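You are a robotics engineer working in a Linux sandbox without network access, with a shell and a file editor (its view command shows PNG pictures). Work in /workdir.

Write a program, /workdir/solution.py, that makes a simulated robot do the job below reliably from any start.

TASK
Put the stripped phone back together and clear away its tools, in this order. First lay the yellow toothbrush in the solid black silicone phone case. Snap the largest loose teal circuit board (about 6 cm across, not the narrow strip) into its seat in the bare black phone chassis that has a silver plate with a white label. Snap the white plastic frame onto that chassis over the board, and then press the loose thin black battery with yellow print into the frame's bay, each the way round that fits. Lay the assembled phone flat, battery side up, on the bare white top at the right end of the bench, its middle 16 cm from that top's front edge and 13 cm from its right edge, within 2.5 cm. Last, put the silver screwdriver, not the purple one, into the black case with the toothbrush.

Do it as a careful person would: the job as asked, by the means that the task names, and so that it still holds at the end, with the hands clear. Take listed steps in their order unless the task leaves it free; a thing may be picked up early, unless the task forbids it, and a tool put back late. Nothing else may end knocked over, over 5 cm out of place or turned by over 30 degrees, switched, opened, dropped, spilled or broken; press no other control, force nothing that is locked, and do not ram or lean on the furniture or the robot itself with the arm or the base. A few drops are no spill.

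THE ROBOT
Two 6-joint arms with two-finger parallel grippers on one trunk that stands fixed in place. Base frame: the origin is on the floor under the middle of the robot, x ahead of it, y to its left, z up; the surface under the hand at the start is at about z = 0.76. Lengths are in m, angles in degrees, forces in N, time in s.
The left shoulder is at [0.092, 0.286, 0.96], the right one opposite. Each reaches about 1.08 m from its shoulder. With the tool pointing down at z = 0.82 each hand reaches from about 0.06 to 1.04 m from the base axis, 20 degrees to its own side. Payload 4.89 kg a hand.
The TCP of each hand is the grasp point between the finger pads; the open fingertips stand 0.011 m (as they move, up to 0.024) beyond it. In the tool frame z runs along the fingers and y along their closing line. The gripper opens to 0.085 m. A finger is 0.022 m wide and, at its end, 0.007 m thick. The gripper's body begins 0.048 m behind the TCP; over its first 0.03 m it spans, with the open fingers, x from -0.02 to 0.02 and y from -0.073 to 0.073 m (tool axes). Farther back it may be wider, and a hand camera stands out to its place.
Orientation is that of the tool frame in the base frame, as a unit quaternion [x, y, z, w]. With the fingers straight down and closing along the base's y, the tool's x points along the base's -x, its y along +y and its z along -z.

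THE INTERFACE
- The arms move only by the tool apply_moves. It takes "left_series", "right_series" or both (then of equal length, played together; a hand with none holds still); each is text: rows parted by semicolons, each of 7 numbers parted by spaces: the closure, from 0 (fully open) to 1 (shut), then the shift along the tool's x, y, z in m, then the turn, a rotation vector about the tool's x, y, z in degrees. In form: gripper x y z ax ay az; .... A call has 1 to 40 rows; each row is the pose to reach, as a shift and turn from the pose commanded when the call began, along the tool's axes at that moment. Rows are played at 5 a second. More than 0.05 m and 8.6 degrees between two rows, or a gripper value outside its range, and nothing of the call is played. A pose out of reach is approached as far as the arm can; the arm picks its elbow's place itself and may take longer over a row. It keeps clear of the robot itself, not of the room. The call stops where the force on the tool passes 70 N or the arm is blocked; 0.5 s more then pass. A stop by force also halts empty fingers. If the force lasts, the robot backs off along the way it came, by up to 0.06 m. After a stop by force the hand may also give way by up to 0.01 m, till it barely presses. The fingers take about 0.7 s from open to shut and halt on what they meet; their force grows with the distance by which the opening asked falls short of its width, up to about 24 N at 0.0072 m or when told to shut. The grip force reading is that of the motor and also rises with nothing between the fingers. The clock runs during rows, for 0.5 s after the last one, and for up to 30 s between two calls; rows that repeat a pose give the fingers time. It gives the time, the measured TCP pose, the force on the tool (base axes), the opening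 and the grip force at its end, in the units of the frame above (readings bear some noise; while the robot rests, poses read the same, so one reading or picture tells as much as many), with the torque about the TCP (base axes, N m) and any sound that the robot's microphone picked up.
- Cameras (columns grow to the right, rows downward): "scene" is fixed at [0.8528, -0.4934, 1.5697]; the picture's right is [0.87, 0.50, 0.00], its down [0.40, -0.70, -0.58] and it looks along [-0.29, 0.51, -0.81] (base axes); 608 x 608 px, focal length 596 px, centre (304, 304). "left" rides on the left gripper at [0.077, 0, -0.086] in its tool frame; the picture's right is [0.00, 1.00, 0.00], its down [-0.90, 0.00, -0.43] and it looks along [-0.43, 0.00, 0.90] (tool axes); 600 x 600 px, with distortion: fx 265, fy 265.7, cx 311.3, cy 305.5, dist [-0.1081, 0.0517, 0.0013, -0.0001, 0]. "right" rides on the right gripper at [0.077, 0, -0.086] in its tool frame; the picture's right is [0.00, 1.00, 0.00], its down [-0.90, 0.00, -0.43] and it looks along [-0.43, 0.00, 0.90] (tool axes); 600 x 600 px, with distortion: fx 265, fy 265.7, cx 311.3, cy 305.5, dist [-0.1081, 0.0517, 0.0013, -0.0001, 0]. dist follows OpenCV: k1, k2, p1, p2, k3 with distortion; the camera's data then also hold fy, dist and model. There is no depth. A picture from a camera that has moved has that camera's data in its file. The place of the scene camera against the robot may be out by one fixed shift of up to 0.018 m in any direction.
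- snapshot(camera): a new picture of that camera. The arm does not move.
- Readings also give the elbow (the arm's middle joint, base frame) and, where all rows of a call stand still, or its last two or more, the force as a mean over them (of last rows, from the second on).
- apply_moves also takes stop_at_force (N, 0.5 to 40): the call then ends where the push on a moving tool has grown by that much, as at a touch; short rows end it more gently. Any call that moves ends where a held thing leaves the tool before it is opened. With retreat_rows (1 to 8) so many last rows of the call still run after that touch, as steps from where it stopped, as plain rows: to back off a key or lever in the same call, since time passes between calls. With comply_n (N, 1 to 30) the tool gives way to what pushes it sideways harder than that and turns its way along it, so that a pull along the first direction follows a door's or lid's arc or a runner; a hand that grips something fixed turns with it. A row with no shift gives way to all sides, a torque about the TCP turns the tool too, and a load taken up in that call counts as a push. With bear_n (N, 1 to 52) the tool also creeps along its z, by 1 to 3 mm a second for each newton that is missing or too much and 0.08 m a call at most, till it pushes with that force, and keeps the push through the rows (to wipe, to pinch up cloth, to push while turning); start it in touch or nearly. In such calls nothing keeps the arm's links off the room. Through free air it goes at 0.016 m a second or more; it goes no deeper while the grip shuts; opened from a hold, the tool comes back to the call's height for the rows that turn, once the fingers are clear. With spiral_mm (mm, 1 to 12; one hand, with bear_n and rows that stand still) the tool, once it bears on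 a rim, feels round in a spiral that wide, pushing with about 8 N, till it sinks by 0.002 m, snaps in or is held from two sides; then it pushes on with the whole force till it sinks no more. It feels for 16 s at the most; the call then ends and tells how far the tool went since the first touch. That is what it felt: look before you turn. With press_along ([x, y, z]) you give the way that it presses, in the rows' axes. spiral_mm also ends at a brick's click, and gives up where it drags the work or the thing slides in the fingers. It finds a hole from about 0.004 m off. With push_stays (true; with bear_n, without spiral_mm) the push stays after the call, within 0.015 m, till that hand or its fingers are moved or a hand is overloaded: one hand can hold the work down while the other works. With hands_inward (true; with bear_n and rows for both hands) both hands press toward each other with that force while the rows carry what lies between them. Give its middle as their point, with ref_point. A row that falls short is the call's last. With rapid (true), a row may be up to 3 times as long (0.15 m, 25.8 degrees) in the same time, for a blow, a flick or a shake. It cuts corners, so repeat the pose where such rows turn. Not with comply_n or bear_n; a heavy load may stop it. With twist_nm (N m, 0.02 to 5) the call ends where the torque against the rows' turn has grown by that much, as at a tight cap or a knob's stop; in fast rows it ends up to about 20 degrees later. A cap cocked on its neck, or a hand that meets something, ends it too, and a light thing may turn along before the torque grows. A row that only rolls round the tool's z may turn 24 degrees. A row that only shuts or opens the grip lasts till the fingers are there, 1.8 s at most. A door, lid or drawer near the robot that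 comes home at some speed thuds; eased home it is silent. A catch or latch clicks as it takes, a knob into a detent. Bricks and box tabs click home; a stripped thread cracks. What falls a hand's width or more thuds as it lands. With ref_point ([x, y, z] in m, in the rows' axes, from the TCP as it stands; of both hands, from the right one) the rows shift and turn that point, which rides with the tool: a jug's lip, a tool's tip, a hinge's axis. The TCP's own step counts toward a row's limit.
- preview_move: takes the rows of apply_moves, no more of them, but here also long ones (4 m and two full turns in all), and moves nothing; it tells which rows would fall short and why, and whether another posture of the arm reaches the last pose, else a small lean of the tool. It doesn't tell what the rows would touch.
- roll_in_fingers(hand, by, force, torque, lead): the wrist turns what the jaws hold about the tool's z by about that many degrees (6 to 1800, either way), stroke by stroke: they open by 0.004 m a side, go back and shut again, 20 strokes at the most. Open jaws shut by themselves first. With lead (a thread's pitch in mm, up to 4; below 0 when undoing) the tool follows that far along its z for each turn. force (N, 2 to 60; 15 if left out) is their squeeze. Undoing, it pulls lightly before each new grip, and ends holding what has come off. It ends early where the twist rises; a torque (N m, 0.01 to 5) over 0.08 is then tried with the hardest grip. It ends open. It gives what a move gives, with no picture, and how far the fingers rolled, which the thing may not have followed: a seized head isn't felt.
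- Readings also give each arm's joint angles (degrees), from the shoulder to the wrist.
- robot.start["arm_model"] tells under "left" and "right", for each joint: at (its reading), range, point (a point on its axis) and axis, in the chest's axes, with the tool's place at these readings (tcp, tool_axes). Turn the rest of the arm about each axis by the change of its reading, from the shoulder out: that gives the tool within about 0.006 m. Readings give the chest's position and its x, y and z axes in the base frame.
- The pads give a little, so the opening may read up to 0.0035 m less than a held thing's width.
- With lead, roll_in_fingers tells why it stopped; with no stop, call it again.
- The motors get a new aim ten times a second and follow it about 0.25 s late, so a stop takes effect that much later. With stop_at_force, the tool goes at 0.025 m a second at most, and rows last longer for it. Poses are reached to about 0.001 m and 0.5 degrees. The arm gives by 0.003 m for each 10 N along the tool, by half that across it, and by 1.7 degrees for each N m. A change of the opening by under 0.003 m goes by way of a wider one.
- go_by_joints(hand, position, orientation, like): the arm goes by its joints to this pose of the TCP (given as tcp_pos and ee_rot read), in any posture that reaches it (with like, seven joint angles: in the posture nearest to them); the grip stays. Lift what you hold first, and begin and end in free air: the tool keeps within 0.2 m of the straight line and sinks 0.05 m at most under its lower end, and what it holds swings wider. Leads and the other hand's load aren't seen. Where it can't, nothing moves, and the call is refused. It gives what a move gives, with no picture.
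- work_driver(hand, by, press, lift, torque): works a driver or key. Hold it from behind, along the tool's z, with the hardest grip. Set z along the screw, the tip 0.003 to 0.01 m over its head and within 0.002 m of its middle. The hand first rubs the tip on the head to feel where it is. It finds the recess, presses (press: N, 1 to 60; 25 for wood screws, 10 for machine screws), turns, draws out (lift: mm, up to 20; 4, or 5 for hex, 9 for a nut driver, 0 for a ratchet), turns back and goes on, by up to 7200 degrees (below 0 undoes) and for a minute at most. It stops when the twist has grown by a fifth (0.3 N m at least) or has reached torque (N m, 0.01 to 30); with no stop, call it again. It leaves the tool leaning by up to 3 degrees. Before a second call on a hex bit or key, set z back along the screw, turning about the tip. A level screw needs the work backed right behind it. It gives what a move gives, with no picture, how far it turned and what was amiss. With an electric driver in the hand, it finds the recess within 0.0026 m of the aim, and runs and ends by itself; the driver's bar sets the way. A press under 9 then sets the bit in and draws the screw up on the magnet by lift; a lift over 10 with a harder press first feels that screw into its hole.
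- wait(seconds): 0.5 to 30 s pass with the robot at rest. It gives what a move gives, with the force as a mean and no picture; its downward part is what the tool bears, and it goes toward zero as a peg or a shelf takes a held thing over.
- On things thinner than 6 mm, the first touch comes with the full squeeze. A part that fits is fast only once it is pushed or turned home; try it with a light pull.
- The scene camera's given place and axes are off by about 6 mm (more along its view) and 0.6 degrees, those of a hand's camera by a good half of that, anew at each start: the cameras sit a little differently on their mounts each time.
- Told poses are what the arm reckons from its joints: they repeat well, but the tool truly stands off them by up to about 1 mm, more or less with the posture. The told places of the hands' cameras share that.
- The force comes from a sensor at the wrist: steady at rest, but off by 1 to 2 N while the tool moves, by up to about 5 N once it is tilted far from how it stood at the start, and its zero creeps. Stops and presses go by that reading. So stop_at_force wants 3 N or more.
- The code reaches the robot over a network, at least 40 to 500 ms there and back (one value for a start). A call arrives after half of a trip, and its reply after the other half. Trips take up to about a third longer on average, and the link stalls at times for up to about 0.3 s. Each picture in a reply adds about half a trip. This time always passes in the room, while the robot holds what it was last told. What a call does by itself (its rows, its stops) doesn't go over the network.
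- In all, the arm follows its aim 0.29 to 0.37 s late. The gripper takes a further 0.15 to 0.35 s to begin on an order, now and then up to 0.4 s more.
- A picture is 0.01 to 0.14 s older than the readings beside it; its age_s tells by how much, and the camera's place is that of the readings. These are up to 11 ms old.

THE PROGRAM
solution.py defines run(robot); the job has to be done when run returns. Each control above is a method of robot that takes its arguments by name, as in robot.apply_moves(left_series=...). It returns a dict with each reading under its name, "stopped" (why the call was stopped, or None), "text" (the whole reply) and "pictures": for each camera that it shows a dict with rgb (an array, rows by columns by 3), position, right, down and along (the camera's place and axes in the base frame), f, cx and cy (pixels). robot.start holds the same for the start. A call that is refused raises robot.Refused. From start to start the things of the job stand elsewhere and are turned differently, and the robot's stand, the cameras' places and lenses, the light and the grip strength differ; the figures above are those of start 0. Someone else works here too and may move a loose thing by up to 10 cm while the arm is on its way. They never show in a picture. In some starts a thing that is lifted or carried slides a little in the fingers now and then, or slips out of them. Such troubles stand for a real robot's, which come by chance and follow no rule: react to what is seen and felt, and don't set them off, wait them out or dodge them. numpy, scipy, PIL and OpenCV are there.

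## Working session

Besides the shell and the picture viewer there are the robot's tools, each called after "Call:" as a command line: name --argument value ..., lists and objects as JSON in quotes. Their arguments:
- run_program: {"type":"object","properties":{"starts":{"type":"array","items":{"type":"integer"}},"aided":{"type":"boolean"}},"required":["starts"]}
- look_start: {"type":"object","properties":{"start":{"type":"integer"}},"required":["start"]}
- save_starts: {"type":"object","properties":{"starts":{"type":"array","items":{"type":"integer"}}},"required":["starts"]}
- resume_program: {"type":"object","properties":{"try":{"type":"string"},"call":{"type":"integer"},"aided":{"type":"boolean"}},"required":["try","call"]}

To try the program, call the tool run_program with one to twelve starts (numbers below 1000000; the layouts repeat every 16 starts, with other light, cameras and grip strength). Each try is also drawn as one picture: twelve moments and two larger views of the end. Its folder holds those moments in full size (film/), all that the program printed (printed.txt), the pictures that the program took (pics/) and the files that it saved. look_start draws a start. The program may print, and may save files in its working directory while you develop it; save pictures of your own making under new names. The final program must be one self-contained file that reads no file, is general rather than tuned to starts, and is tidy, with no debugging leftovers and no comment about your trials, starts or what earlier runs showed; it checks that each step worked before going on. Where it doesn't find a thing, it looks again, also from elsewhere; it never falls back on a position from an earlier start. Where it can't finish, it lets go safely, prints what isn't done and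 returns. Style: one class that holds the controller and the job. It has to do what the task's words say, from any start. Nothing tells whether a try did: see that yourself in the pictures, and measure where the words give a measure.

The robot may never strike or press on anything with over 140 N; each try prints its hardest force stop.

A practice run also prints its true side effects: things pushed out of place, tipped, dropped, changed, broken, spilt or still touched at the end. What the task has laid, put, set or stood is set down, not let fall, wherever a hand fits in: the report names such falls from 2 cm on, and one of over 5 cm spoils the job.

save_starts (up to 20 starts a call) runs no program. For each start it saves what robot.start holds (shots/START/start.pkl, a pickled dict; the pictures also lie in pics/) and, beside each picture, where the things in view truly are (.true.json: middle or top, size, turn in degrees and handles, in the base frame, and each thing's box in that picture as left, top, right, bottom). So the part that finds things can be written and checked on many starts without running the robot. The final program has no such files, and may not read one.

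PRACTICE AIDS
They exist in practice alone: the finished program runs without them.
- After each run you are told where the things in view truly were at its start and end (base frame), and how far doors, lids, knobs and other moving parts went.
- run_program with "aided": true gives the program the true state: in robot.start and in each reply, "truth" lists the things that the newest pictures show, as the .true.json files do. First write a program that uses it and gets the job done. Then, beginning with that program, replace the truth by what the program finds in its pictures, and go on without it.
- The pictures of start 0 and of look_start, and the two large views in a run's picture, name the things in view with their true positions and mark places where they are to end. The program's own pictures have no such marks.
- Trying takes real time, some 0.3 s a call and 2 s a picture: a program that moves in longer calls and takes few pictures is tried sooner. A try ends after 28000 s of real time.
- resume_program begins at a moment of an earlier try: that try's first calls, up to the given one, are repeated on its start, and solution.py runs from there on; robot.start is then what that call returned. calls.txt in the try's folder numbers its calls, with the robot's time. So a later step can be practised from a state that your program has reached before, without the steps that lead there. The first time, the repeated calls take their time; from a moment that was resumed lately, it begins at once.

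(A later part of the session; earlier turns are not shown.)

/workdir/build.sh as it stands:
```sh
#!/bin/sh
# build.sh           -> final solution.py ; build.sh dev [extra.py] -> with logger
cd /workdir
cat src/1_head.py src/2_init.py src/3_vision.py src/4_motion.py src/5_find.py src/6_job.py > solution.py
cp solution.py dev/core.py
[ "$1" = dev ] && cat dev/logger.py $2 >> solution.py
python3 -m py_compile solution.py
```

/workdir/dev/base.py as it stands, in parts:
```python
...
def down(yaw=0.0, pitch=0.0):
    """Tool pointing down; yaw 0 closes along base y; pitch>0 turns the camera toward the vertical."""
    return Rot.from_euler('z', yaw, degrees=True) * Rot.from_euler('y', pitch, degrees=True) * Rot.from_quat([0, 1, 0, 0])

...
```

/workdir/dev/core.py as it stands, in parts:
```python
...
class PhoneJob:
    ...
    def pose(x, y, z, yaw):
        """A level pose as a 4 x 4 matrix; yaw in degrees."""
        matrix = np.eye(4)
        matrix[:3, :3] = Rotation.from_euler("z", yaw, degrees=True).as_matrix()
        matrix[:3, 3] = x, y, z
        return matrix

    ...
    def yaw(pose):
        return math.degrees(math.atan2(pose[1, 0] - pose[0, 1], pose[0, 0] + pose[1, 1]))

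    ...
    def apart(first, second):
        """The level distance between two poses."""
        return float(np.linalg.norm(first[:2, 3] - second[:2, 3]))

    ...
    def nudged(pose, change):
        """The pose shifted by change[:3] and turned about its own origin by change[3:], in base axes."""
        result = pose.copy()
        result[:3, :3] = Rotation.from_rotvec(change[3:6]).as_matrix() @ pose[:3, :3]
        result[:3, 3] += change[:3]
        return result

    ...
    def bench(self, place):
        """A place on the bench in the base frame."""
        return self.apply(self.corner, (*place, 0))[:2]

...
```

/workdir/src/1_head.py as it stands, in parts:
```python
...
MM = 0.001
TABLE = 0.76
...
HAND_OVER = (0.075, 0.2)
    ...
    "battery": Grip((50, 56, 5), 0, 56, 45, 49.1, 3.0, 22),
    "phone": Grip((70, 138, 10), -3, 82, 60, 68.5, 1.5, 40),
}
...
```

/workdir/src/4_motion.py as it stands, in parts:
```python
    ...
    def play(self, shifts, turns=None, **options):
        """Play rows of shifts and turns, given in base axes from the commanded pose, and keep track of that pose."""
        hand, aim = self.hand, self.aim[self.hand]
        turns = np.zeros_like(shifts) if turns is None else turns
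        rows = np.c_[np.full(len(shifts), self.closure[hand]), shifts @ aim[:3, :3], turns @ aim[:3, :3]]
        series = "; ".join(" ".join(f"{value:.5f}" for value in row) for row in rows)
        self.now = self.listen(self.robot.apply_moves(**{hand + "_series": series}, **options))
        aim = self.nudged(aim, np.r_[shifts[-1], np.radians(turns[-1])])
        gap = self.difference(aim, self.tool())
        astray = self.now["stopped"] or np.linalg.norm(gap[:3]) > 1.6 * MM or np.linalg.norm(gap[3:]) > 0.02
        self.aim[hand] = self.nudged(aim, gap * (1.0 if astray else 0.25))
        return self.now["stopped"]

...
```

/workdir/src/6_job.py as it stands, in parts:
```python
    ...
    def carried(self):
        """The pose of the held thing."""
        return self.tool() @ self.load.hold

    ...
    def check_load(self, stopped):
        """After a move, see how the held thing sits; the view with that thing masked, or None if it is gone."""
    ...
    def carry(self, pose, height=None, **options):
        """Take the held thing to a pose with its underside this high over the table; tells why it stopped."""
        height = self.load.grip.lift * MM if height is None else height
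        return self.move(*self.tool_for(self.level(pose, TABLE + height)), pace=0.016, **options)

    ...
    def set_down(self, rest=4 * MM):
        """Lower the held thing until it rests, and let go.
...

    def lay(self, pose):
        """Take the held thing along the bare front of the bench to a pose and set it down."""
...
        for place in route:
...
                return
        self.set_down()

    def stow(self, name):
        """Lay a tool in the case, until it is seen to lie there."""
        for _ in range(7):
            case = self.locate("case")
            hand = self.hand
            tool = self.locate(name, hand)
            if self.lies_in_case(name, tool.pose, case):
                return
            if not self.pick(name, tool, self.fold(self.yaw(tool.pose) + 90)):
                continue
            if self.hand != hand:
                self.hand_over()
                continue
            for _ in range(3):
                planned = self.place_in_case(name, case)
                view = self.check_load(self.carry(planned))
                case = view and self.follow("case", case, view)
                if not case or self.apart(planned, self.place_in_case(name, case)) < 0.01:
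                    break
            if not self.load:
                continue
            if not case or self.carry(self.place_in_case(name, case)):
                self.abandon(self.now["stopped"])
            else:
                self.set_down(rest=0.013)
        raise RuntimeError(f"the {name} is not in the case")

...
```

Call:
run_program --starts '[0,1,2,4]' --aided true

```text
start 0: the program crashed; ended at 359 s after 151 calls; force stops 0; side effects: mid frame is still touched; picture: runs/010_start0/film.png
truly, at the start (base frame, m): toothbrush middle [0.577, 0.11, 0.768], turned 57.0 degrees; black silicone case top [0.757, -0.036, 0.764], turned 140.0 degrees; phone chassis middle [0.763, 0.16, 0.763], turned -91.0 degrees; white side top top [0.66, -0.185, 0.76], turned -90.0 degrees; silver screwdriver middle [0.697, 0.006, 0.765], turned -63.0 degrees; spray button middle [0.809, -0.197, 0.963], slid to -0.0 (shut 0.0, open 0.005); white spray head middle [0.809, -0.197, 0.857], turned -90.0 degrees; small charging plug middle [0.677, -0.034, 0.763], turned 123.0 degrees; clear spray bottle middle [0.809, -0.197, 0.85], turned -90.0 degrees; large phone battery middle [0.682, 0.471, 0.783], turned -94.0 degrees; opened smartphone middle [0.693, 0.468, 0.782], turned -94.0 degrees; white tablet middle [0.69, 0.475, 0.773], turned -95.0 degrees; black silicone case middle [0.757, -0.036, 0.768], turned 140.0 degrees; black tablet middle [0.703, 0.465, 0.764], turned -93.0 degrees; white phone frame middle [0.6, 0.29, 0.764], turned -90.0 degrees; silver screwdriver swivel cap middle [0.747, 0.037, 0.766], turned to -0.0 degrees (shut 0.0, open 360.0)
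truly, at the end (base frame, m): toothbrush middle [0.756, -0.062, 0.776], turned 50.0 degrees; black silicone case top [0.757, -0.036, 0.764], turned 140.0 degrees; phone chassis middle [0.764, 0.16, 0.791], turned -91.0 degrees; white side top top [0.66, -0.185, 0.76], turned -90.0 degrees; silver screwdriver middle [0.697, 0.006, 0.765], turned -63.0 degrees; white phone frame middle [0.764, 0.16, 0.793], turned -91.0 degrees; phone battery middle [0.743, 0.162, 0.794], turned -91.0 degrees; main circuit board middle [0.8, 0.159, 0.792], turned -91.0 degrees; camera lens cover middle [0.832, 0.109, 0.762], turned -54.0 degrees; charging port board middle [0.709, 0.083, 0.761], turned -112.0 degrees; tiny phone screw middle [0.71, 0.251, 0.761], turned 110.0 degrees; small antenna board middle [0.755, 0.055, 0.761], turned -20.0 degrees; tiny phone screw middle [0.704, 0.252, 0.761], turned 5.0 degrees; tiny phone screw middle [0.71, 0.255, 0.761], turned 30.0 degrees; tiny phone screw middle [0.706, 0.259, 0.761], turned -10.0 degrees; touch glass middle [0.882, 0.173, 0.762], turned -11.0 degrees
truly, parts that move: spray button slides from 0 (shut) to 5 (open) mm: -0 at the start, -0 to -0 on the way, -0 at the end; silver screwdriver swivel cap turns from 0 (shut) to 360 (open) degrees: -0 at the start, -0 to -0 on the way, -0 at the end; phone star key slides from 0 (shut) to 1 (open) mm: -0 at the start, -0 to -0 on the way, -0 at the end; phone seven key slides from 0 (shut) to 1 (open) mm: -0 at the start, -0 to -0 on the way, -0 at the end; phone four key slides from 0 (shut) to 1 (open) mm: -0 at the start, -0 to -0 on the way, -0 at the end; phone one key slides from 0 (shut) to 1 (open) mm: -0 at the start, -0 to -0 on the way, -0 at the end; side power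 key slides from 0 (shut) to 0 (open) mm: -0 at the start, -0 to -0 on the way, -0 at the end; phone zero key slides from 0 (shut) to 1 (open) mm: -0 at the start, -0 to -0 on the way, -0 at the end

Traceback (most recent call last):
  File "solution.py", line 1092, in run
    try: main(job)
         ~~~~^^^^^
  File "solution.py", line 1089, in main
    def main(job): job.do()
                   ~~~~~~^^
  File "solution.py", line 1026, in do
    steps[0][1]()
    ~~~~~~~~~~~^^
  File "solution.py", line 1009, in deliver_phone
    self.lay(self.pose(*goal, TABLE, self.lengthwise(0)))
    ~~~~~~~~^^^^^^^^^^^^^^^^^^^^^^^^^^^^^^^^^^^^^^^^^^^^^
  File "solution.py", line 962, in lay
    crosses = any(cv2.rotatedRectangleIntersection((tuple(step / MM), tuple(size), self.yaw(pose)), case)[0]
  File "solution.py", line 962, in <genexpr>
    crosses = any(cv2.rotatedRectangleIntersection((tuple(step / MM), tuple(size), self.yaw(pose)), case)[0]
                  ~~~~~~~~~~~~~~~~~~~~~~~~~~~~~~~~^^^^^^^^^^^^^^^^^^^^^^^^^^^^^^^^^^^^^^^^^^^^^^^^^^^^^^^
cv2.error: OpenCV(4.12.0) :-1: error: (-5:Bad argument) in function 'rotatedRectangleIntersection'
> Overload resolution failed:
>  - Can't parse ''rect1' size'. Sequence item with index 0 has a wrong type
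>  - Can't parse ''rect1' size'. Sequence item with index 0 has a wrong type

start 1: the program crashed; ended at 321 s after 151 calls; force stops 0; side effects: mid frame is still touched; picture: runs/010_start1/film.png
truly, at the start (base frame, m): toothbrush middle [0.466, 0.069, 0.768], turned 30.0 degrees; black silicone case top [0.757, -0.086, 0.764], turned 140.0 degrees; phone chassis middle [0.75, 0.165, 0.763], turned -91.0 degrees; white side top top [0.66, -0.235, 0.76], turned -90.0 degrees; silver screwdriver middle [0.697, -0.044, 0.765], turned -63.0 degrees; spray button middle [0.809, -0.247, 0.963], slid to -0.0 (shut 0.0, open 0.005); large phone battery middle [0.682, 0.421, 0.783], turned -94.0 degrees; white spray head middle [0.809, -0.247, 0.857], turned -90.0 degrees; opened smartphone middle [0.693, 0.418, 0.782], turned -94.0 degrees; white tablet middle [0.69, 0.425, 0.773], turned -95.0 degrees; black tablet middle [0.703, 0.415, 0.764], turned -93.0 degrees; clear spray bottle middle [0.809, -0.247, 0.85], turned -90.0 degrees; small charging plug middle [0.677, -0.084, 0.763], turned 123.0 degrees; white phone frame middle [0.6, 0.24, 0.764], turned -90.0 degrees; phone battery middle [0.79, 0.24, 0.762], turned -90.0 degrees; black silicone case middle [0.757, -0.086, 0.768], turned 140.0 degrees
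truly, at the end (base frame, m): toothbrush middle [0.756, -0.111, 0.776], turned 51.0 degrees; black silicone case top [0.757, -0.086, 0.764], turned 141.0 degrees; phone chassis middle [0.75, 0.164, 0.791], turned -90.0 degrees; white side top top [0.66, -0.235, 0.76], turned -90.0 degrees; silver screwdriver middle [0.697, -0.044, 0.765], turned -63.0 degrees; white phone frame middle [0.75, 0.164, 0.794], turned -90.0 degrees; phone battery middle [0.728, 0.165, 0.794], turned -89.0 degrees; main circuit board middle [0.786, 0.164, 0.793], turned -90.0 degrees; home key flex middle [0.836, 0.113, 0.761], turned -97.0 degrees; home key flex middle [0.834, 0.099, 0.76], turned to 0.0 degrees (shut 0.0, open 80.0); metal shield clip middle [0.793, 0.064, 0.761], turned -75.0 degrees; camera lens cover middle [0.832, 0.059, 0.762], turned -54.0 degrees; charging port board middle [0.709, 0.033, 0.761], turned -112.0 degrees; yellowed clear case middle [0.885, 0.153, 0.765], turned -8.0 degrees; touch glass middle [0.882, 0.123, 0.762], turned -11.0 degrees; sensor flex strip middle [0.875, 0.224, 0.762], turned -66.0 degrees
truly, parts that move: spray button slides from 0 (shut) to 5 (open) mm: -0 at the start, -0 to -0 on the way, -0 at the end; silver screwdriver swivel cap turns from 0 (shut) to 360 (open) degrees: -0 at the start, -0 to -0 on the way, -0 at the end; phone star key slides from 0 (shut) to 1 (open) mm: -0 at the start, -0 to -0 on the way, -0 at the end; phone seven key slides from 0 (shut) to 1 (open) mm: -0 at the start, -0 to -0 on the way, -0 at the end; phone four key slides from 0 (shut) to 1 (open) mm: -0 at the start, -0 to -0 on the way, -0 at the end; phone one key slides from 0 (shut) to 1 (open) mm: -0 at the start, -0 to -0 on the way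, -0 at the end; home key flex turns from 0 (shut) to 80 (open) degrees: 0 at the start, 0 to 0 on the way, 0 at the end; side power key slides from 0 (shut) to 0 (open) mm: -0 at the start, -0 to -0 on the way, -0 at the end

Traceback (most recent call last):
  File "solution.py", line 1092, in run
    try: main(job)
         ~~~~^^^^^
  File "solution.py", line 1089, in main
    def main(job): job.do()
                   ~~~~~~^^
  File "solution.py", line 1026, in do
    steps[0][1]()
    ~~~~~~~~~~~^^
  File "solution.py", line 1009, in deliver_phone
    self.lay(self.pose(*goal, TABLE, self.lengthwise(0)))
    ~~~~~~~~^^^^^^^^^^^^^^^^^^^^^^^^^^^^^^^^^^^^^^^^^^^^^
  File "solution.py", line 962, in lay
    crosses = any(cv2.rotatedRectangleIntersection((tuple(step / MM), tuple(size), self.yaw(pose)), case)[0]
  File "solution.py", line 962, in <genexpr>
    crosses = any(cv2.rotatedRectangleIntersection((tuple(step / MM), tuple(size), self.yaw(pose)), case)[0]
                  ~~~~~~~~~~~~~~~~~~~~~~~~~~~~~~~~^^^^^^^^^^^^^^^^^^^^^^^^^^^^^^^^^^^^^^^^^^^^^^^^^^^^^^^
cv2.error: OpenCV(4.12.0) :-1: error: (-5:Bad argument) in function 'rotatedRectangleIntersection'
> Overload resolution failed:
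>  - Can't parse ''rect1' size'. Sequence item with index 0 has a wrong type
>  - Can't parse ''rect1' size'. Sequence item with index 0 has a wrong type

start 2: the program crashed; ended at 313 s after 151 calls; force stops 0; side effects: mid frame is still touched; picture: runs/010_start2/film.png
truly, at the start (base frame, m): toothbrush middle [0.521, 0.047, 0.768], turned -135.0 degrees; black silicone case top [0.807, -0.086, 0.764], turned 140.0 degrees; phone chassis middle [0.797, 0.149, 0.763], turned -91.0 degrees; white side top top [0.71, -0.235, 0.76], turned -90.0 degrees; silver screwdriver middle [0.747, -0.044, 0.765], turned -63.0 degrees; large phone battery middle [0.732, 0.421, 0.783], turned -94.0 degrees; small charging plug middle [0.727, -0.084, 0.763], turned 123.0 degrees; opened smartphone middle [0.743, 0.418, 0.782], turned -94.0 degrees; white tablet middle [0.74, 0.425, 0.773], turned -95.0 degrees; black tablet middle [0.753, 0.415, 0.764], turned -93.0 degrees; spray button middle [0.859, -0.247, 0.963], slid to -0.0 (shut 0.0, open 0.005); white phone frame middle [0.65, 0.24, 0.764], turned -90.0 degrees; white spray head middle [0.859, -0.247, 0.857], turned -90.0 degrees; black silicone case middle [0.807, -0.086, 0.768], turned 140.0 degrees; main circuit board middle [0.691, 0.081, 0.761], turned -91.0 degrees; charging port board middle [0.759, 0.033, 0.761], turned -112.0 degrees
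truly, at the end (base frame, m): toothbrush middle [0.832, -0.079, 0.776], turned -129.0 degrees; black silicone case top [0.807, -0.085, 0.764], turned 141.0 degrees; phone chassis middle [0.799, 0.149, 0.792], turned -91.0 degrees; white side top top [0.71, -0.235, 0.76], turned -90.0 degrees; silver screwdriver middle [0.747, -0.044, 0.765], turned -63.0 degrees; white phone frame middle [0.799, 0.149, 0.794], turned -90.0 degrees; phone battery middle [0.777, 0.152, 0.795], turned -91.0 degrees; main circuit board middle [0.835, 0.149, 0.793], turned -91.0 degrees; tiny phone screw middle [0.755, 0.202, 0.761], turned 5.0 degrees; tiny phone screw middle [0.756, 0.209, 0.761], turned -10.0 degrees; metal shield clip middle [0.843, 0.064, 0.761], turned -75.0 degrees; home key flex middle [0.884, 0.099, 0.76], turned to 0.0 degrees (shut 0.0, open 80.0); charging port board middle [0.759, 0.033, 0.761], turned -112.0 degrees; camera lens cover middle [0.882, 0.059, 0.762], turned -54.0 degrees; touch glass middle [0.932, 0.123, 0.762], turned -11.0 degrees; yellowed clear case middle [0.935, 0.153, 0.765], turned -8.0 degrees
truly, parts that move: spray button slides from 0 (shut) to 5 (open) mm: -0 at the start, -0 to -0 on the way, -0 at the end; silver screwdriver swivel cap turns from 0 (shut) to 360 (open) degrees: -0 at the start, -0 to -0 on the way, -0 at the end; phone star key slides from 0 (shut) to 1 (open) mm: -0 at the start, -0 to -0 on the way, -0 at the end; phone seven key slides from 0 (shut) to 1 (open) mm: -0 at the start, -0 to -0 on the way, -0 at the end; phone four key slides from 0 (shut) to 1 (open) mm: -0 at the start, -0 to -0 on the way, -0 at the end; phone one key slides from 0 (shut) to 1 (open) mm: -0 at the start, -0 to -0 on the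 way, -0 at the end; side power key slides from 0 (shut) to 0 (open) mm: -0 at the start, -0 to -0 on the way, -0 at the end; home key flex turns from 0 (shut) to 80 (open) degrees: 0 at the start, 0 to 0 on the way, 0 at the end

Traceback (most recent call last):
  File "solution.py", line 1092, in run
    try: main(job)
         ~~~~^^^^^
  File "solution.py", line 1089, in main
    def main(job): job.do()
                   ~~~~~~^^
  File "solution.py", line 1026, in do
    steps[0][1]()
    ~~~~~~~~~~~^^
  File "solution.py", line 1011, in deliver_phone
    self.hand_over()
    ~~~~~~~~~~~~~~^^
  File "solution.py", line 950, in hand_over
    self.lay(self.pose(*self.bench(HAND_OVER), TABLE, self.lengthwise(0)))
    ~~~~~~~~^^^^^^^^^^^^^^^^^^^^^^^^^^^^^^^^^^^^^^^^^^^^^^^^^^^^^^^^^^^^^^
  File "solution.py", line 962, in lay
    crosses = any(cv2.rotatedRectangleIntersection((tuple(step / MM), tuple(size), self.yaw(pose)), case)[0]
  File "solution.py", line 962, in <genexpr>
    crosses = any(cv2.rotatedRectangleIntersection((tuple(step / MM), tuple(size), self.yaw(pose)), case)[0]
                  ~~~~~~~~~~~~~~~~~~~~~~~~~~~~~~~~^^^^^^^^^^^^^^^^^^^^^^^^^^^^^^^^^^^^^^^^^^^^^^^^^^^^^^^
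cv2.error: OpenCV(4.12.0) :-1: error: (-5:Bad argument) in function 'rotatedRectangleIntersection'
> Overload resolution failed:
>  - Can't parse ''rect1' size'. Sequence item with index 0 has a wrong type
>  - Can't parse ''rect1' size'. Sequence item with index 0 has a wrong type

start 4: the program crashed; ended at 360 s after 152 calls; force stops 0; side effects: mid frame is still touched; picture: runs/010_start4/film.png
truly, at the start (base frame, m): toothbrush middle [0.556, -0.055, 0.768], turned -17.0 degrees; black silicone case top [0.807, -0.086, 0.764], turned 140.0 degrees; phone chassis middle [0.813, 0.11, 0.763], turned -91.0 degrees; white side top top [0.71, -0.235, 0.76], turned -90.0 degrees; silver screwdriver middle [0.747, -0.044, 0.765], turned -63.0 degrees; white phone frame middle [0.65, 0.24, 0.764], turned -90.0 degrees; small charging plug middle [0.727, -0.084, 0.763], turned 123.0 degrees; spray button middle [0.859, -0.247, 0.963], slid to -0.0 (shut 0.0, open 0.005); white spray head middle [0.859, -0.247, 0.857], turned -90.0 degrees; main circuit board middle [0.691, 0.081, 0.761], turned -91.0 degrees; clear spray bottle middle [0.859, -0.247, 0.85], turned -90.0 degrees; large phone battery middle [0.732, 0.421, 0.783], turned -94.0 degrees; black silicone case middle [0.807, -0.086, 0.768], turned 140.0 degrees; opened smartphone middle [0.743, 0.418, 0.782], turned -94.0 degrees; white tablet middle [0.74, 0.425, 0.773], turned -95.0 degrees; black tablet middle [0.753, 0.415, 0.764], turned -93.0 degrees
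truly, at the end (base frame, m): toothbrush middle [0.803, -0.113, 0.775], turned 50.0 degrees; black silicone case top [0.807, -0.086, 0.764], turned 140.0 degrees; phone chassis middle [0.813, 0.11, 0.792], turned -90.0 degrees; white side top top [0.71, -0.235, 0.76], turned -90.0 degrees; silver screwdriver middle [0.747, -0.044, 0.765], turned -63.0 degrees; white phone frame middle [0.813, 0.11, 0.794], turned -90.0 degrees; phone battery middle [0.791, 0.112, 0.794], turned -90.0 degrees; main circuit board middle [0.849, 0.11, 0.793], turned -90.0 degrees; camera lens cover middle [0.882, 0.059, 0.762], turned -54.0 degrees; charging port board middle [0.759, 0.033, 0.761], turned -112.0 degrees; tiny phone screw middle [0.76, 0.201, 0.761], turned 110.0 degrees; small antenna board middle [0.805, 0.005, 0.761], turned -20.0 degrees; tiny phone screw middle [0.754, 0.202, 0.761], turned 5.0 degrees; tiny phone screw middle [0.76, 0.205, 0.761], turned 30.0 degrees; tiny phone screw middle [0.756, 0.209, 0.761], turned -10.0 degrees; touch glass middle [0.932, 0.123, 0.762], turned -11.0 degrees
truly, parts that move: spray button slides from 0 (shut) to 5 (open) mm: -0 at the start, -0 to -0 on the way, -0 at the end; silver screwdriver swivel cap turns from 0 (shut) to 360 (open) degrees: -0 at the start, -0 to -0 on the way, -0 at the end; phone star key slides from 0 (shut) to 1 (open) mm: -0 at the start, -0 to -0 on the way, -0 at the end; phone seven key slides from 0 (shut) to 1 (open) mm: -0 at the start, -0 to -0 on the way, -0 at the end; phone four key slides from 0 (shut) to 1 (open) mm: -0 at the start, -0 to -0 on the way, -0 at the end; phone one key slides from 0 (shut) to 1 (open) mm: -0 at the start, -0 to -0 on the way, -0 at the end; side power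 key slides from 0 (shut) to 0 (open) mm: -0 at the start, -0 to -0 on the way, -0 at the end; phone call key slides from 0 (shut) to 1 (open) mm: -0 at the start, -0 to -0 on the way, -0 at the end

Traceback (most recent call last):
  File "solution.py", line 1092, in run
    try: main(job)
         ~~~~^^^^^
  File "solution.py", line 1089, in main
    def main(job): job.do()
                   ~~~~~~^^
  File "solution.py", line 1026, in do
    steps[0][1]()
    ~~~~~~~~~~~^^
  File "solution.py", line 1011, in deliver_phone
    self.hand_over()
    ~~~~~~~~~~~~~~^^
  File "solution.py", line 950, in hand_over
    self.lay(self.pose(*self.bench(HAND_OVER), TABLE, self.lengthwise(0)))
    ~~~~~~~~^^^^^^^^^^^^^^^^^^^^^^^^^^^^^^^^^^^^^^^^^^^^^^^^^^^^^^^^^^^^^^
  File "solution.py", line 962, in lay
    crosses = any(cv2.rotatedRectangleIntersection((tuple(step / MM), tuple(size), self.yaw(pose)), case)[0]
  File "solution.py", line 962, in <genexpr>
    crosses = any(cv2.rotatedRectangleIntersection((tuple(step / MM), tuple(size), self.yaw(pose)), case)[0]
                  ~~~~~~~~~~~~~~~~~~~~~~~~~~~~~~~~^^^^^^^^^^^^^^^^^^^^^^^^^^^^^^^^^^^^^^^^^^^^^^^^^^^^^^^
cv2.error: OpenCV(4.12.0) :-1: error: (-5:Bad argument) in function 'rotatedRectangleIntersection'
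> Overload resolution failed:
>  - Can't parse ''rect1' size'. Sequence item with index 0 has a wrong type
>  - Can't parse ''rect1' size'. Sequence item with index 0 has a wrong type
```

```bash
cd /workdir && python3 - <<'E'
p='src/6_job.py'; s=open(p).read()
a=s.index('    def lay(self'); b=s.index('    def stow(self')
s=s[:a]+'''    def lay(self, pose):
        """Take the held thing along the bare front of the bench to a pose and set it down."""
        start, end, front = self.carried()[:2, 3], pose[:2, 3], self.bench(HAND_OVER)[0]
        route = [(front, start[1]), (front, end[1]), end] if self.apart(self.carried(), pose) > 0.04 else [end]
        for place in route:
            stop = self.pose(*place, TABLE, self.yaw(pose))
            if self.apart(self.carried(), stop) > 3 * MM and self.check_load(self.carry(stop)) is None:
                return
        self.set_down()

'''+s[b:]
open(p,'w').write(s)
p='src/1_head.py'; s=open(p).read()
s=s.replace('68.5, 1.5, 32)','68.5, 1.5, 40)')
open(p,'w').write(s)
E
./build.sh dev; cat > dev/brief.sh <<'E'
#!/bin/sh
# brief view of a run's log
grep -E "TOUCH|snap|stopped|HOLD|^Done|^The|^Stopped|LOCATED| follow [a-z]* *[^a]|calib " $1/dev.txt | grep -v "follow alone" | cut -c1-${2:-150}
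E
chmod +x dev/brief.sh; sed -n '/Done: snap the board/,$p' runs/010_start1/dev.txt | cut -c1-150 | head -100
```

```text
Done: snap the board into the chassis
   c90 200 l 805.3 164.3 tip 41.5 yaw -0.2 gap 0.4 -0.3 0.1 0.1 w 85.3 Fz -0.1 g 0.2
  P28 c91 inspect
 sight chassis with board  749.75  164.92  0.95 yaw  -90.26 tilt 0.5 seen 1.00 score 0.86
LOCATED chassis with board  749.75  164.92  0.95 yaw  -90.26 tilt 0.5 seen 1.00 score 0.86
 sight frame  599.63  239.12  0.05 yaw  -89.81 tilt 0.0 seen 1.00 score 0.97
   c92 207 l 654.2 239.3 tip 42.2 yaw 0.3 gap -0.4 -0.0 0.8 0.3 w 85.3 Fz 0.2 g 0.0
  P29 c93 inspect
 sight frame  599.72  239.43  0.35 yaw  -89.85 tilt 0.0 seen 1.00 score 0.97
LOCATED frame  599.72  239.43  0.35 yaw  -89.85 tilt 0.0 seen 1.00 score 0.97
   c94 210 l 599.3 239.5 tip 41.8 yaw 0.2 gap -0.4 0.1 0.4 0.2 w 85.3 Fz 0.1 g 0.1
   c95 212 l 599.5 239.8 tip 38.9 yaw 0.2 gap -0.1 0.4 0.1 0.1 w 78.3 Fz 0.1 g 0.1
   c96 214 l 599.9 239.6 tip 7.6 yaw 0.2 gap 0.2 0.2 0.5 0.2 w 78.3 Fz 0.2 g 0.0 6.0
   c97 218 l 599.6 239.6 tip -0.0 yaw 0.3 gap -0.2 0.1 4.8 0.1 w 78.3 Fz 0.6 g 0.1 3.0 TOUCH
   c98 220 l 599.8 239.6 tip 3.2 yaw 0.3 gap 0.2 0.0 0.2 0.0 w 78.3 Fz -0.3 g 0.1
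   c99 221 l 599.6 239.8 tip 0.3 yaw 0.3 gap -0.0 0.2 0.3 -0.3 w 68.9 Fz 1.8 g 25.9
   c100 224 l 599.7 239.2 tip 32.0 yaw 0.2 gap 0.1 -0.5 -0.0 -0.3 w 68.9 Fz -0.6 g 25.8
  P30 c101 check_load
 HOLD frame [ -0.3  -0.4 -16.3] yaw -89.9 tilt 0.1 moved [-0.4 -0.   0. ]
   c102 228 l 749.5 164.5 tip 31.8 yaw -0.4 gap 0.1 -0.7 -0.1 -0.1 w 68.9 Fz -0.4 g 26.2
  P31 c103 check_load
 HOLD frame [ -0.4  -0.3 -16.3] yaw -89.9 tilt 0.0 moved [-0.1  0.1 -0. ]
 follow alone chassis with board  749.76  165.16  0.84 yaw  -90.23 tilt 0.5 seen 0.30 score 0.95
 follow chassis with board  749.75  164.97  0.93 yaw  -90.29 tilt 0.5 seen 0.30 score 0.95
   c104 230 l 749.1 164.8 tip 9.1 yaw -0.4 gap -0.4 -0.4 -0.3 -0.1 w 68.9 Fz -0.1 g 25.9
  P32 c105 check_load
 HOLD frame [ -0.   -0.6 -16.2] yaw -89.9 tilt 0.1 moved [ 0.4 -0.3  0.1]
 follow alone chassis with board  749.74  165.19  0.83 yaw  -90.41 tilt 0.5 seen 0.23 score 1.00
 follow chassis with board  749.76  164.98  0.88 yaw  -90.31 tilt 0.5 seen 0.23 score 0.99
   c106 232 l 748.7 165.4 tip 9.2 yaw -0.4 gap -0.5 -0.1 -0.1 -0.0 w 68.9 Fz 0.0 g 26.0
   c107 236 l 748.7 165.3 tip 2.4 yaw -0.5 gap -0.4 -0.2 6.6 -0.0 w 68.9 Fz -0.5 g 25.6 3.0 heard: snap TOUCH
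   c108 237 l 748.7 165.2 tip 5.5 yaw -0.5 gap 0.0 -0.1 0.2 -0.0 w 77.9 Fz 0.4 g 0.0
   c109 239 l 749.5 165.9 tip 33.3 yaw -0.5 gap 0.8 0.6 -0.1 -0.0 w 77.9 Fz -1.4 g 0.0
   c110 241 l 749.6 165.9 tip 38.9 yaw -0.5 gap 0.7 0.5 0.4 -0.0 w 77.9 Fz -0.4 g 0.0
   c111 242 l 804.6 164.7 tip 38.1 yaw -0.3 gap -0.2 0.0 -0.4 -0.1 w 77.9 Fz -0.1 g 0.0
   c112 244 l 804.5 164.6 tip 40.9 yaw -0.4 gap -0.2 -0.1 -0.2 -0.1 w 84.8 Fz 0.0 g 0.1
  P33 c113 inspect
 sight chassis with frame  749.11  163.58  0.18 yaw  -89.65 tilt 0.0 seen 1.00 score 0.92
LOCATED chassis with frame  749.11  163.58  0.18 yaw  -89.65 tilt 0.0 seen 1.00 score 0.92
Done: snap the frame onto the chassis
   c114 247 l 803.9 163.8 tip 41.5 yaw 0.3 gap -0.2 -0.1 0.3 -0.0 w 84.8 Fz -0.4 g 0.1
  P34 c115 inspect
 sight chassis with frame  749.05  163.58  0.33 yaw  -89.67 tilt 0.0 seen 1.00 score 0.92
LOCATED chassis with frame  749.05  163.58  0.33 yaw  -89.67 tilt 0.0 seen 1.00 score 0.92
 sight battery  788.93  239.42  0.02 yaw  -89.77 tilt 0.0 seen 1.00 score 0.78 |  576.10  240.21 11.37 yaw   90.86 tilt 2.0 seen 1.00 score 0.43
   c116 253 l 844.3 239.9 tip 41.4 yaw 0.3 gap 0.4 0.3 0.2 0.1 w 84.8 Fz -0.5 g 0.0
  P35 c117 inspect
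 sight battery  789.41  239.37  0.19 yaw  -89.97 tilt 0.0 seen 1.00 score 0.80
LOCATED battery  789.41  239.37  0.19 yaw  -89.97 tilt 0.0 seen 1.00 score 0.80
   c118 256 l 789.7 239.8 tip 41.4 yaw 0.1 gap 0.3 0.4 0.2 0.3 w 84.8 Fz -0.1 g 0.0
   c119 258 l 789.8 239.8 tip 32.5 yaw 0.2 gap 0.3 0.3 0.0 0.2 w 56.1 Fz -0.1 g 0.2
   c120 260 l 789.5 239.1 tip 7.0 yaw -0.0 gap 0.1 -0.3 -0.0 -0.3 w 56.1 Fz 0.0 g 0.1 6.0
   c121 264 l 789.5 239.1 tip 0.2 yaw -0.2 gap 0.1 -0.2 5.2 -0.2 w 56.1 Fz 0.5 g 0.2 3.0 TOUCH
   c122 266 l 789.2 239.2 tip 2.7 yaw -0.2 gap -0.3 0.1 -0.5 0.0 w 56.1 Fz -0.6 g 0.1
   c123 267 l 789.2 239.2 tip 1.4 yaw -0.2 gap -0.2 0.1 -0.3 0.0 w 49.1 Fz -0.3 g 18.8
   c124 269 l 789.1 239.0 tip 23.6 yaw -0.2 gap -0.3 -0.1 -0.0 0.0 w 49.1 Fz -1.0 g 19.1
  P36 c125 check_load
 HOLD battery [ -0.3  -0.5 -22.1] yaw -90.2 tilt 0.2 moved [-0.4 -0.6  0.1]
   c126 272 l 727.6 165.9 tip 22.8 yaw 0.5 gap 0.5 -0.2 -0.3 -0.2 w 49.1 Fz -0.5 g 19.1
  P37 c127 check_load
 HOLD battery [ -0.   -0.4 -21.9] yaw -90.2 tilt 0.5 moved [0.2 0.  0.2]
 follow alone chassis with frame  749.31  163.77  0.42 yaw  -89.79 tilt 0.0 seen 0.29 score 0.78
 follow chassis with frame  749.06  163.60  0.44 yaw  -89.72 tilt 0.1 seen 0.31 score 0.75
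   c128 274 l 727.5 165.9 tip 13.6 yaw 0.4 gap 0.6 -0.2 0.2 -0.1 w 49.1 Fz -0.3 g 19.2
  P38 c129 check_load
 HOLD battery [ -0.3  -0.3 -21.9] yaw -90.1 tilt 0.4 moved [-0.2  0.1 -0. ]
 follow alone chassis with frame  749.25  163.87  0.40 yaw  -89.87 tilt 0.1 seen 0.25 score 0.72
 follow chassis with frame  749.05  163.60  0.45 yaw  -89.71 tilt 0.1 seen 0.25 score 0.63
   c130 278 l 727.8 165.8 tip 8.1 yaw 0.3 gap 0.8 -0.3 11.1 -0.1 w 49.1 Fz 0.6 g 19.0 3.0 TOUCH
   c131 280 l 727.8 165.9 tip 9.5 yaw 0.5 gap 0.0 0.1 0.0 0.5 w 56.1 Fz -0.6 g 0.0
   c132 282 l 727.7 165.9 tip 37.0 yaw 0.5 gap -0.1 0.1 -0.5 0.3 w 56.1 Fz -0.6 g 0.1
   c133 284 l 726.1 166.3 tip 32.7 yaw 0.3 gap -0.7 0.6 0.3 0.1 w 56.1 Fz 0.0 g 0.2
   c134 286 l 726.2 166.3 tip 28.5 yaw 0.3 gap -0.5 0.5 0.3 0.0 w 0.0 Fz -0.2 g 28.6
   c135 288 l 726.5 165.4 tip 16.0 yaw 0.3 gap -0.3 -0.3 -0.0 0.1 w 0.0 Fz -0.4 g 28.9 6.0
   c136 292 l 726.8 165.7 tip 8.4 yaw 0.3 gap 0.0 0.1 4.4 0.0 w 0.0 Fz 1.0 g 28.8 3.0 heard: snap TOUCH
   c137 294 l 727.0 165.6 tip 8.3 yaw 0.3 gap 0.2 -0.1 3.9 -0.0 w 0.0 Fz 8.5 g 30.1
   c138 296 l 726.8 165.5 tip 28.1 yaw 0.3 gap -0.2 -0.1 -4.2 0.0 w 0.0 Fz -0.6 g 28.0
   c139 297 l 763.5 164.0 tip 50.9 yaw 0.3 gap -0.6 0.3 -0.2 0.1 w 0.0 Fz -0.6 g 28.9
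   c140 299 l 763.5 164.0 tip 64.3 yaw 0.3 gap -0.4 0.2 -0.0 0.0 w 85.3 Fz -0.2 g 0.2
  P39 c141 inspect
 sight phone  749.72  163.54  0.23 yaw  -89.89 tilt 0.0 seen 1.00 score 0.94
LOCATED phone  749.72  163.54  0.23 yaw  -89.89 tilt 0.0 seen 1.00 score 0.94
Done: press the battery into its bay
   c142 302 l 765.0 164.0 tip 64.1 yaw 0.2 gap 0.3 0.4 -0.3 0.2 w 85.3 Fz -0.3 g 0.1
  P40 c143 inspect
 sight phone  749.76  163.63  0.31 yaw  -89.87 tilt 0.0 seen 1.00 score 0.94
LOCATED phone  749.76  163.63  0.31 yaw  -89.87 tilt 0.0 seen 1.00 score 0.94
   c144 305 l 746.8 163.4 tip 41.6 yaw 0.2 gap 0.0 -0.2 0.2 0.2 w 85.3 Fz -0.1 g 0.0
   c145 307 l 746.7 163.4 tip 40.3 yaw 0.1 gap -0.1 -0.2 0.0 -0.2 w 82.3 Fz -0.2 g 0.0
   c146 310 l 746.6 163.7 tip 7.4 yaw 0.1 gap -0.2 0.1 0.3 -0.1 w 82.3 Fz 0.4 g 0.0 6.0
   c147 314 l 746.6 163.6 tip 0.1 yaw -0.0 gap -0.1 -0.0 4.9 -0.1 w 82.3 Fz 1.1 g 0.1 3.0 TOUCH
   c148 315 l 746.5 163.6 tip 1.1 yaw -0.0 gap -0.1 0.0 -0.5 0.0 w 82.3 Fz 0.8 g 0.1
   c149 318 l 747.0 163.2 tip 0.5 yaw 0.0 gap 0.4 -0.4 3.6 -0.0 w 68.9 Fz 5.8 g 39.1
   c150 321 l 747.0 163.7 tip 28.7 yaw -0.0 gap 0.0 0.5 -3.8 -0.0 w 68.9 Fz -2.0 g 38.9
  P41 c151 check_load
 HOLD phone [  2.3  -0.3 -16.2] yaw -89.8 tilt 0.2 moved [-0.4 -0.7  0.4]
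Traceback (most recent call last):
  File "solution.py", line 1092, in run
    try: main(job)
         ~~~~^^^^^
```

```bash
cd /workdir && python3 - <<'E'
p='src/1_head.py'; s=open(p).read()
s=s.replace('68.5, 1.5, 40)','69.0, 4.0, 40)')
open(p,'w').write(s)
p='src/4_motion.py'; s=open(p).read()
s=s.replace('''        astray = self.now["stopped"] or np.linalg.norm(gap[:3]) > 1.6 * MM or np.linalg.norm(gap[3:]) > 0.02
        self.aim[hand] = self.nudged(aim, gap * (1.0 if astray else 0.25))
''','''        astray = np.linalg.norm(gap[:3]) > 1.6 * MM or np.linalg.norm(gap[3:]) > 0.02
        pressing = self.now[hand + "_ft_force"][2] > 2.5 and gap[2] > MM
        self.aim[hand] = self.nudged(aim, gap * (1 if self.now["stopped"] else 0 if pressing else 1 if astray else 0.25))
''')
open(p,'w').write(s)
E
./build.sh dev
```

```text
(no output)
```

Call:
run_program --starts '[0,2,3,6]' --aided true

```text
start 0: the program ran to its end; ended at 496 s after 204 calls; force stops 0; side effects: none; picture: runs/011_start0/film.png
truly, at the start (base frame, m): toothbrush middle [0.577, 0.11, 0.768], turned 57.0 degrees; black silicone case top [0.757, -0.036, 0.764], turned 140.0 degrees; phone chassis middle [0.763, 0.16, 0.763], turned -91.0 degrees; white side top top [0.66, -0.185, 0.76], turned -90.0 degrees; silver screwdriver middle [0.697, 0.006, 0.765], turned -63.0 degrees; spray button middle [0.809, -0.197, 0.963], slid to -0.0 (shut 0.0, open 0.005); white spray head middle [0.809, -0.197, 0.857], turned -90.0 degrees; small charging plug middle [0.677, -0.034, 0.763], turned 123.0 degrees; clear spray bottle middle [0.809, -0.197, 0.85], turned -90.0 degrees; large phone battery middle [0.682, 0.471, 0.783], turned -94.0 degrees; opened smartphone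 middle [0.693, 0.468, 0.782], turned -94.0 degrees; white tablet middle [0.69, 0.475, 0.773], turned -95.0 degrees; black silicone case middle [0.757, -0.036, 0.768], turned 140.0 degrees; black tablet middle [0.703, 0.465, 0.764], turned -93.0 degrees; white phone frame middle [0.6, 0.29, 0.764], turned -90.0 degrees; silver screwdriver swivel cap middle [0.747, 0.037, 0.766], turned to -0.0 degrees (shut 0.0, open 360.0)
truly, at the end (base frame, m): toothbrush middle [0.762, -0.064, 0.775], turned 56.0 degrees; black silicone case top [0.76, -0.038, 0.764], turned 146.0 degrees; phone chassis middle [0.668, -0.188, 0.763], turned -90.0 degrees; white side top top [0.66, -0.185, 0.76], turned -90.0 degrees; silver screwdriver middle [0.746, -0.024, 0.769], turned -44.0 degrees; large phone battery middle [0.682, 0.471, 0.783], turned -94.0 degrees; opened smartphone middle [0.693, 0.468, 0.782], turned -94.0 degrees; white tablet middle [0.69, 0.475, 0.773], turned -95.0 degrees; black tablet middle [0.703, 0.465, 0.764], turned -93.0 degrees; steel screw tray middle [0.575, 0.72, 0.766], turned -86.0 degrees
truly, parts that move: spray button slides from 0 (shut) to 5 (open) mm: -0 at the start, -0 to -0 on the way, -0 at the end; silver screwdriver swivel cap turns from 0 (shut) to 360 (open) degrees: -0 at the start, -5.3 to -0 on the way, -5.3 at the end; phone star key slides from 0 (shut) to 1 (open) mm: -0 at the start, -0 to -0 on the way, -0 at the end; phone seven key slides from 0 (shut) to 1 (open) mm: -0 at the start, -0 to -0 on the way, -0 at the end; phone four key slides from 0 (shut) to 1 (open) mm: -0 at the start, -0 to -0 on the way, -0 at the end; phone one key slides from 0 (shut) to 1 (open) mm: -0 at the start, -0 to -0 on the way, -0 at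 the end; side power key slides from 0 (shut) to 0 (open) mm: -0 at the start, -0 to -0 on the way, -0 at the end; phone zero key slides from 0 (shut) to 1 (open) mm: -0 at the start, -0 to -0 on the way, -0 at the end

start 2: the program ran to its end; ended at 463 s after 218 calls; force stops 0; side effects: none; picture: runs/011_start2/film.png
truly, at the start (base frame, m): toothbrush middle [0.521, 0.047, 0.768], turned -135.0 degrees; black silicone case top [0.807, -0.086, 0.764], turned 140.0 degrees; phone chassis middle [0.797, 0.149, 0.763], turned -91.0 degrees; white side top top [0.71, -0.235, 0.76], turned -90.0 degrees; silver screwdriver middle [0.747, -0.044, 0.765], turned -63.0 degrees; large phone battery middle [0.732, 0.421, 0.783], turned -94.0 degrees; small charging plug middle [0.727, -0.084, 0.763], turned 123.0 degrees; opened smartphone middle [0.743, 0.418, 0.782], turned -94.0 degrees; white tablet middle [0.74, 0.425, 0.773], turned -95.0 degrees; black tablet middle [0.753, 0.415, 0.764], turned -93.0 degrees; spray button middle [0.859, -0.247, 0.963], slid to -0.0 (shut 0.0, open 0.005); white phone frame middle [0.65, 0.24, 0.764], turned -90.0 degrees; white spray head middle [0.859, -0.247, 0.857], turned -90.0 degrees; black silicone case middle [0.807, -0.086, 0.768], turned 140.0 degrees; main circuit board middle [0.691, 0.081, 0.761], turned -91.0 degrees; charging port board middle [0.759, 0.033, 0.761], turned -112.0 degrees
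truly, at the end (base frame, m): toothbrush middle [0.833, -0.081, 0.776], turned -131.0 degrees; black silicone case top [0.808, -0.088, 0.764], turned 141.0 degrees; phone chassis middle [0.719, -0.239, 0.763], turned -90.0 degrees; silver screwdriver middle [0.79, -0.087, 0.769], turned -46.0 degrees; large phone battery middle [0.732, 0.421, 0.783], turned -94.0 degrees; white tablet middle [0.74, 0.425, 0.773], turned -95.0 degrees; opened smartphone middle [0.743, 0.418, 0.782], turned -94.0 degrees; black tablet middle [0.753, 0.415, 0.764], turned -93.0 degrees
truly, parts that move: spray button slides from 0 (shut) to 5 (open) mm: -0 at the start, -0 to -0 on the way, -0 at the end; silver screwdriver swivel cap turns from 0 (shut) to 360 (open) degrees: -0 at the start, -0.8 to 2.7 on the way, -0.8 at the end; phone star key slides from 0 (shut) to 1 (open) mm: -0 at the start, -0 to -0 on the way, -0 at the end; phone seven key slides from 0 (shut) to 1 (open) mm: -0 at the start, -0 to -0 on the way, -0 at the end; phone four key slides from 0 (shut) to 1 (open) mm: -0 at the start, -0 to -0 on the way, -0 at the end; phone one key slides from 0 (shut) to 1 (open) mm: -0 at the start, -0 to -0 on the way, -0 at the end; side power key slides from 0 (shut) to 0 (open) mm: -0 at the start, -0 to -0 on the way, -0 at the end; home key flex turns from 0 (shut) to 80 (open) degrees: 0 at the start, 0 to 0 on the way, 0 at the end
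The board was lost.

start 3: the program ran to its end; ended at 447 s after 206 calls; force stops 0; side effects: none; picture: runs/011_start3/film.png
truly, at the start (base frame, m): toothbrush middle [0.636, 0.092, 0.768], turned -144.0 degrees; black silicone case top [0.857, -0.086, 0.764], turned 140.0 degrees; phone chassis middle [0.848, 0.137, 0.763], turned -91.0 degrees; white side top top [0.76, -0.235, 0.76], turned -90.0 degrees; silver screwdriver middle [0.797, -0.044, 0.765], turned -63.0 degrees; white phone frame middle [0.7, 0.24, 0.764], turned -90.0 degrees; large phone battery middle [0.782, 0.421, 0.783], turned -94.0 degrees; opened smartphone middle [0.793, 0.418, 0.782], turned -94.0 degrees; white tablet middle [0.79, 0.425, 0.773], turned -95.0 degrees; black tablet middle [0.803, 0.415, 0.764], turned -93.0 degrees; main circuit board middle [0.741, 0.081, 0.761], turned -91.0 degrees; phone battery middle [0.89, 0.24, 0.762], turned -90.0 degrees; small charging plug middle [0.777, -0.084, 0.763], turned 123.0 degrees; spray button middle [0.909, -0.247, 0.963], slid to -0.0 (shut 0.0, open 0.005); white spray head middle [0.909, -0.247, 0.857], turned -90.0 degrees; charging port board middle [0.809, 0.033, 0.761], turned -112.0 degrees
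truly, at the end (base frame, m): toothbrush middle [0.883, -0.081, 0.776], turned -126.0 degrees; black silicone case top [0.858, -0.088, 0.764], turned 142.0 degrees; phone chassis middle [0.769, -0.239, 0.763], turned -90.0 degrees; white side top top [0.76, -0.235, 0.76], turned -90.0 degrees; silver screwdriver middle [0.843, -0.082, 0.769], turned -44.0 degrees; steel screw tray middle [0.675, 0.67, 0.766], turned -86.0 degrees; large phone battery middle [0.782, 0.421, 0.783], turned -94.0 degrees; white tablet middle [0.79, 0.425, 0.773], turned -95.0 degrees; opened smartphone middle [0.793, 0.418, 0.782], turned -94.0 degrees; purple screwdriver middle [0.545, 0.776, 0.765], turned -86.0 degrees; black tablet middle [0.803, 0.415, 0.764], turned -93.0 degrees; purple screwdriver swivel cap middle [0.597, 0.783, 0.767], turned to 0.1 degrees (shut 0.0, open 360.0)
truly, parts that move: spray button slides from 0 (shut) to 5 (open) mm: -0 at the start, -0 to -0 on the way, -0 at the end; silver screwdriver swivel cap turns from 0 (shut) to 360 (open) degrees: -0 at the start, -2.2 to 4.3 on the way, -2.2 at the end; phone star key slides from 0 (shut) to 1 (open) mm: -0 at the start, -0 to -0 on the way, -0 at the end; phone seven key slides from 0 (shut) to 1 (open) mm: -0 at the start, -0 to -0 on the way, -0 at the end; phone four key slides from 0 (shut) to 1 (open) mm: -0 at the start, -0 to -0 on the way, -0 at the end; phone one key slides from 0 (shut) to 1 (open) mm: -0 at the start, -0 to -0 on the way, -0 at the end; side power key slides from 0 (shut) to 0 (open) mm: -0 at the start, -0 to -0 on the way, -0 at the end; phone call key slides from 0 (shut) to 1 (open) mm: -0 at the start, -0 to -0 on the way, -0 at the end

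start 6: the program ran to its end; ended at 196 s after 90 calls; force stops 0; side effects: none; picture: runs/011_start6/film.png
truly, at the start (base frame, m): toothbrush middle [0.656, 0.022, 0.768], turned -91.0 degrees; black silicone case top [0.857, -0.036, 0.764], turned 140.0 degrees; phone chassis middle [0.79, 0.203, 0.763], turned -91.0 degrees; white side top top [0.76, -0.185, 0.76], turned -90.0 degrees; silver screwdriver middle [0.797, 0.006, 0.765], turned -63.0 degrees; spray button middle [0.909, -0.197, 0.963], slid to -0.0 (shut 0.0, open 0.005); white phone frame middle [0.7, 0.29, 0.764], turned -90.0 degrees; white spray head middle [0.909, -0.197, 0.857], turned -90.0 degrees; large phone battery middle [0.782, 0.471, 0.783], turned -94.0 degrees; opened smartphone middle [0.793, 0.468, 0.782], turned -94.0 degrees; white tablet middle [0.79, 0.475, 0.773], turned -95.0 degrees; black tablet middle [0.803, 0.465, 0.764], turned -93.0 degrees; clear spray bottle middle [0.909, -0.197, 0.85], turned -90.0 degrees; small charging plug middle [0.777, -0.034, 0.763], turned 123.0 degrees; main circuit board middle [0.741, 0.131, 0.761], turned -91.0 degrees; phone battery middle [0.89, 0.29, 0.762], turned -90.0 degrees
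truly, at the end (base frame, m): toothbrush middle [0.887, -0.03, 0.776], turned -129.0 degrees; black silicone case top [0.861, -0.037, 0.764], turned 140.0 degrees; phone chassis middle [0.79, 0.203, 0.763], turned -91.0 degrees; white side top top [0.76, -0.185, 0.76], turned -90.0 degrees; silver screwdriver middle [0.797, 0.006, 0.765], turned -63.0 degrees; white phone frame middle [0.7, 0.29, 0.764], turned -90.0 degrees; large phone battery middle [0.782, 0.471, 0.783], turned -94.0 degrees; white tablet middle [0.79, 0.475, 0.773], turned -95.0 degrees; opened smartphone middle [0.793, 0.468, 0.782], turned -94.0 degrees; black tablet middle [0.803, 0.465, 0.764], turned -93.0 degrees
truly, parts that move: spray button slides from 0 (shut) to 5 (open) mm: -0 at the start, -0 to -0 on the way, -0 at the end; silver screwdriver swivel cap turns from 0 (shut) to 360 (open) degrees: -0 at the start, -0 to -0 on the way, -0 at the end; home key flex turns from 0 (shut) to 80 (open) degrees: 0 at the start, 0 to 0 on the way, 0 at the end; phone star key slides from 0 (shut) to 1 (open) mm: -0 at the start, -0 to -0 on the way, -0 at the end; phone seven key slides from 0 (shut) to 1 (open) mm: -0 at the start, -0 to -0 on the way, -0 at the end; home key flex turns from 0 (shut) to 80 (open) degrees: 0 at the start, 0 to 0 on the way, 0 at the end; side power key slides from 0 (shut) to 0 (open) mm: -0 at the start, -0 to -0 on the way, -0 at the end; phone one key slides from 0 (shut) to 1 (open) mm: -0 at the start, -0 to -0 on the way, -0 at the end
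Stopped, because the toothbrush was not found. Not done: lay the toothbrush in the case; snap the board into the chassis; snap the frame onto the chassis; press the battery into its bay; lay the phone on the white top; put the screwdriver in the case
```

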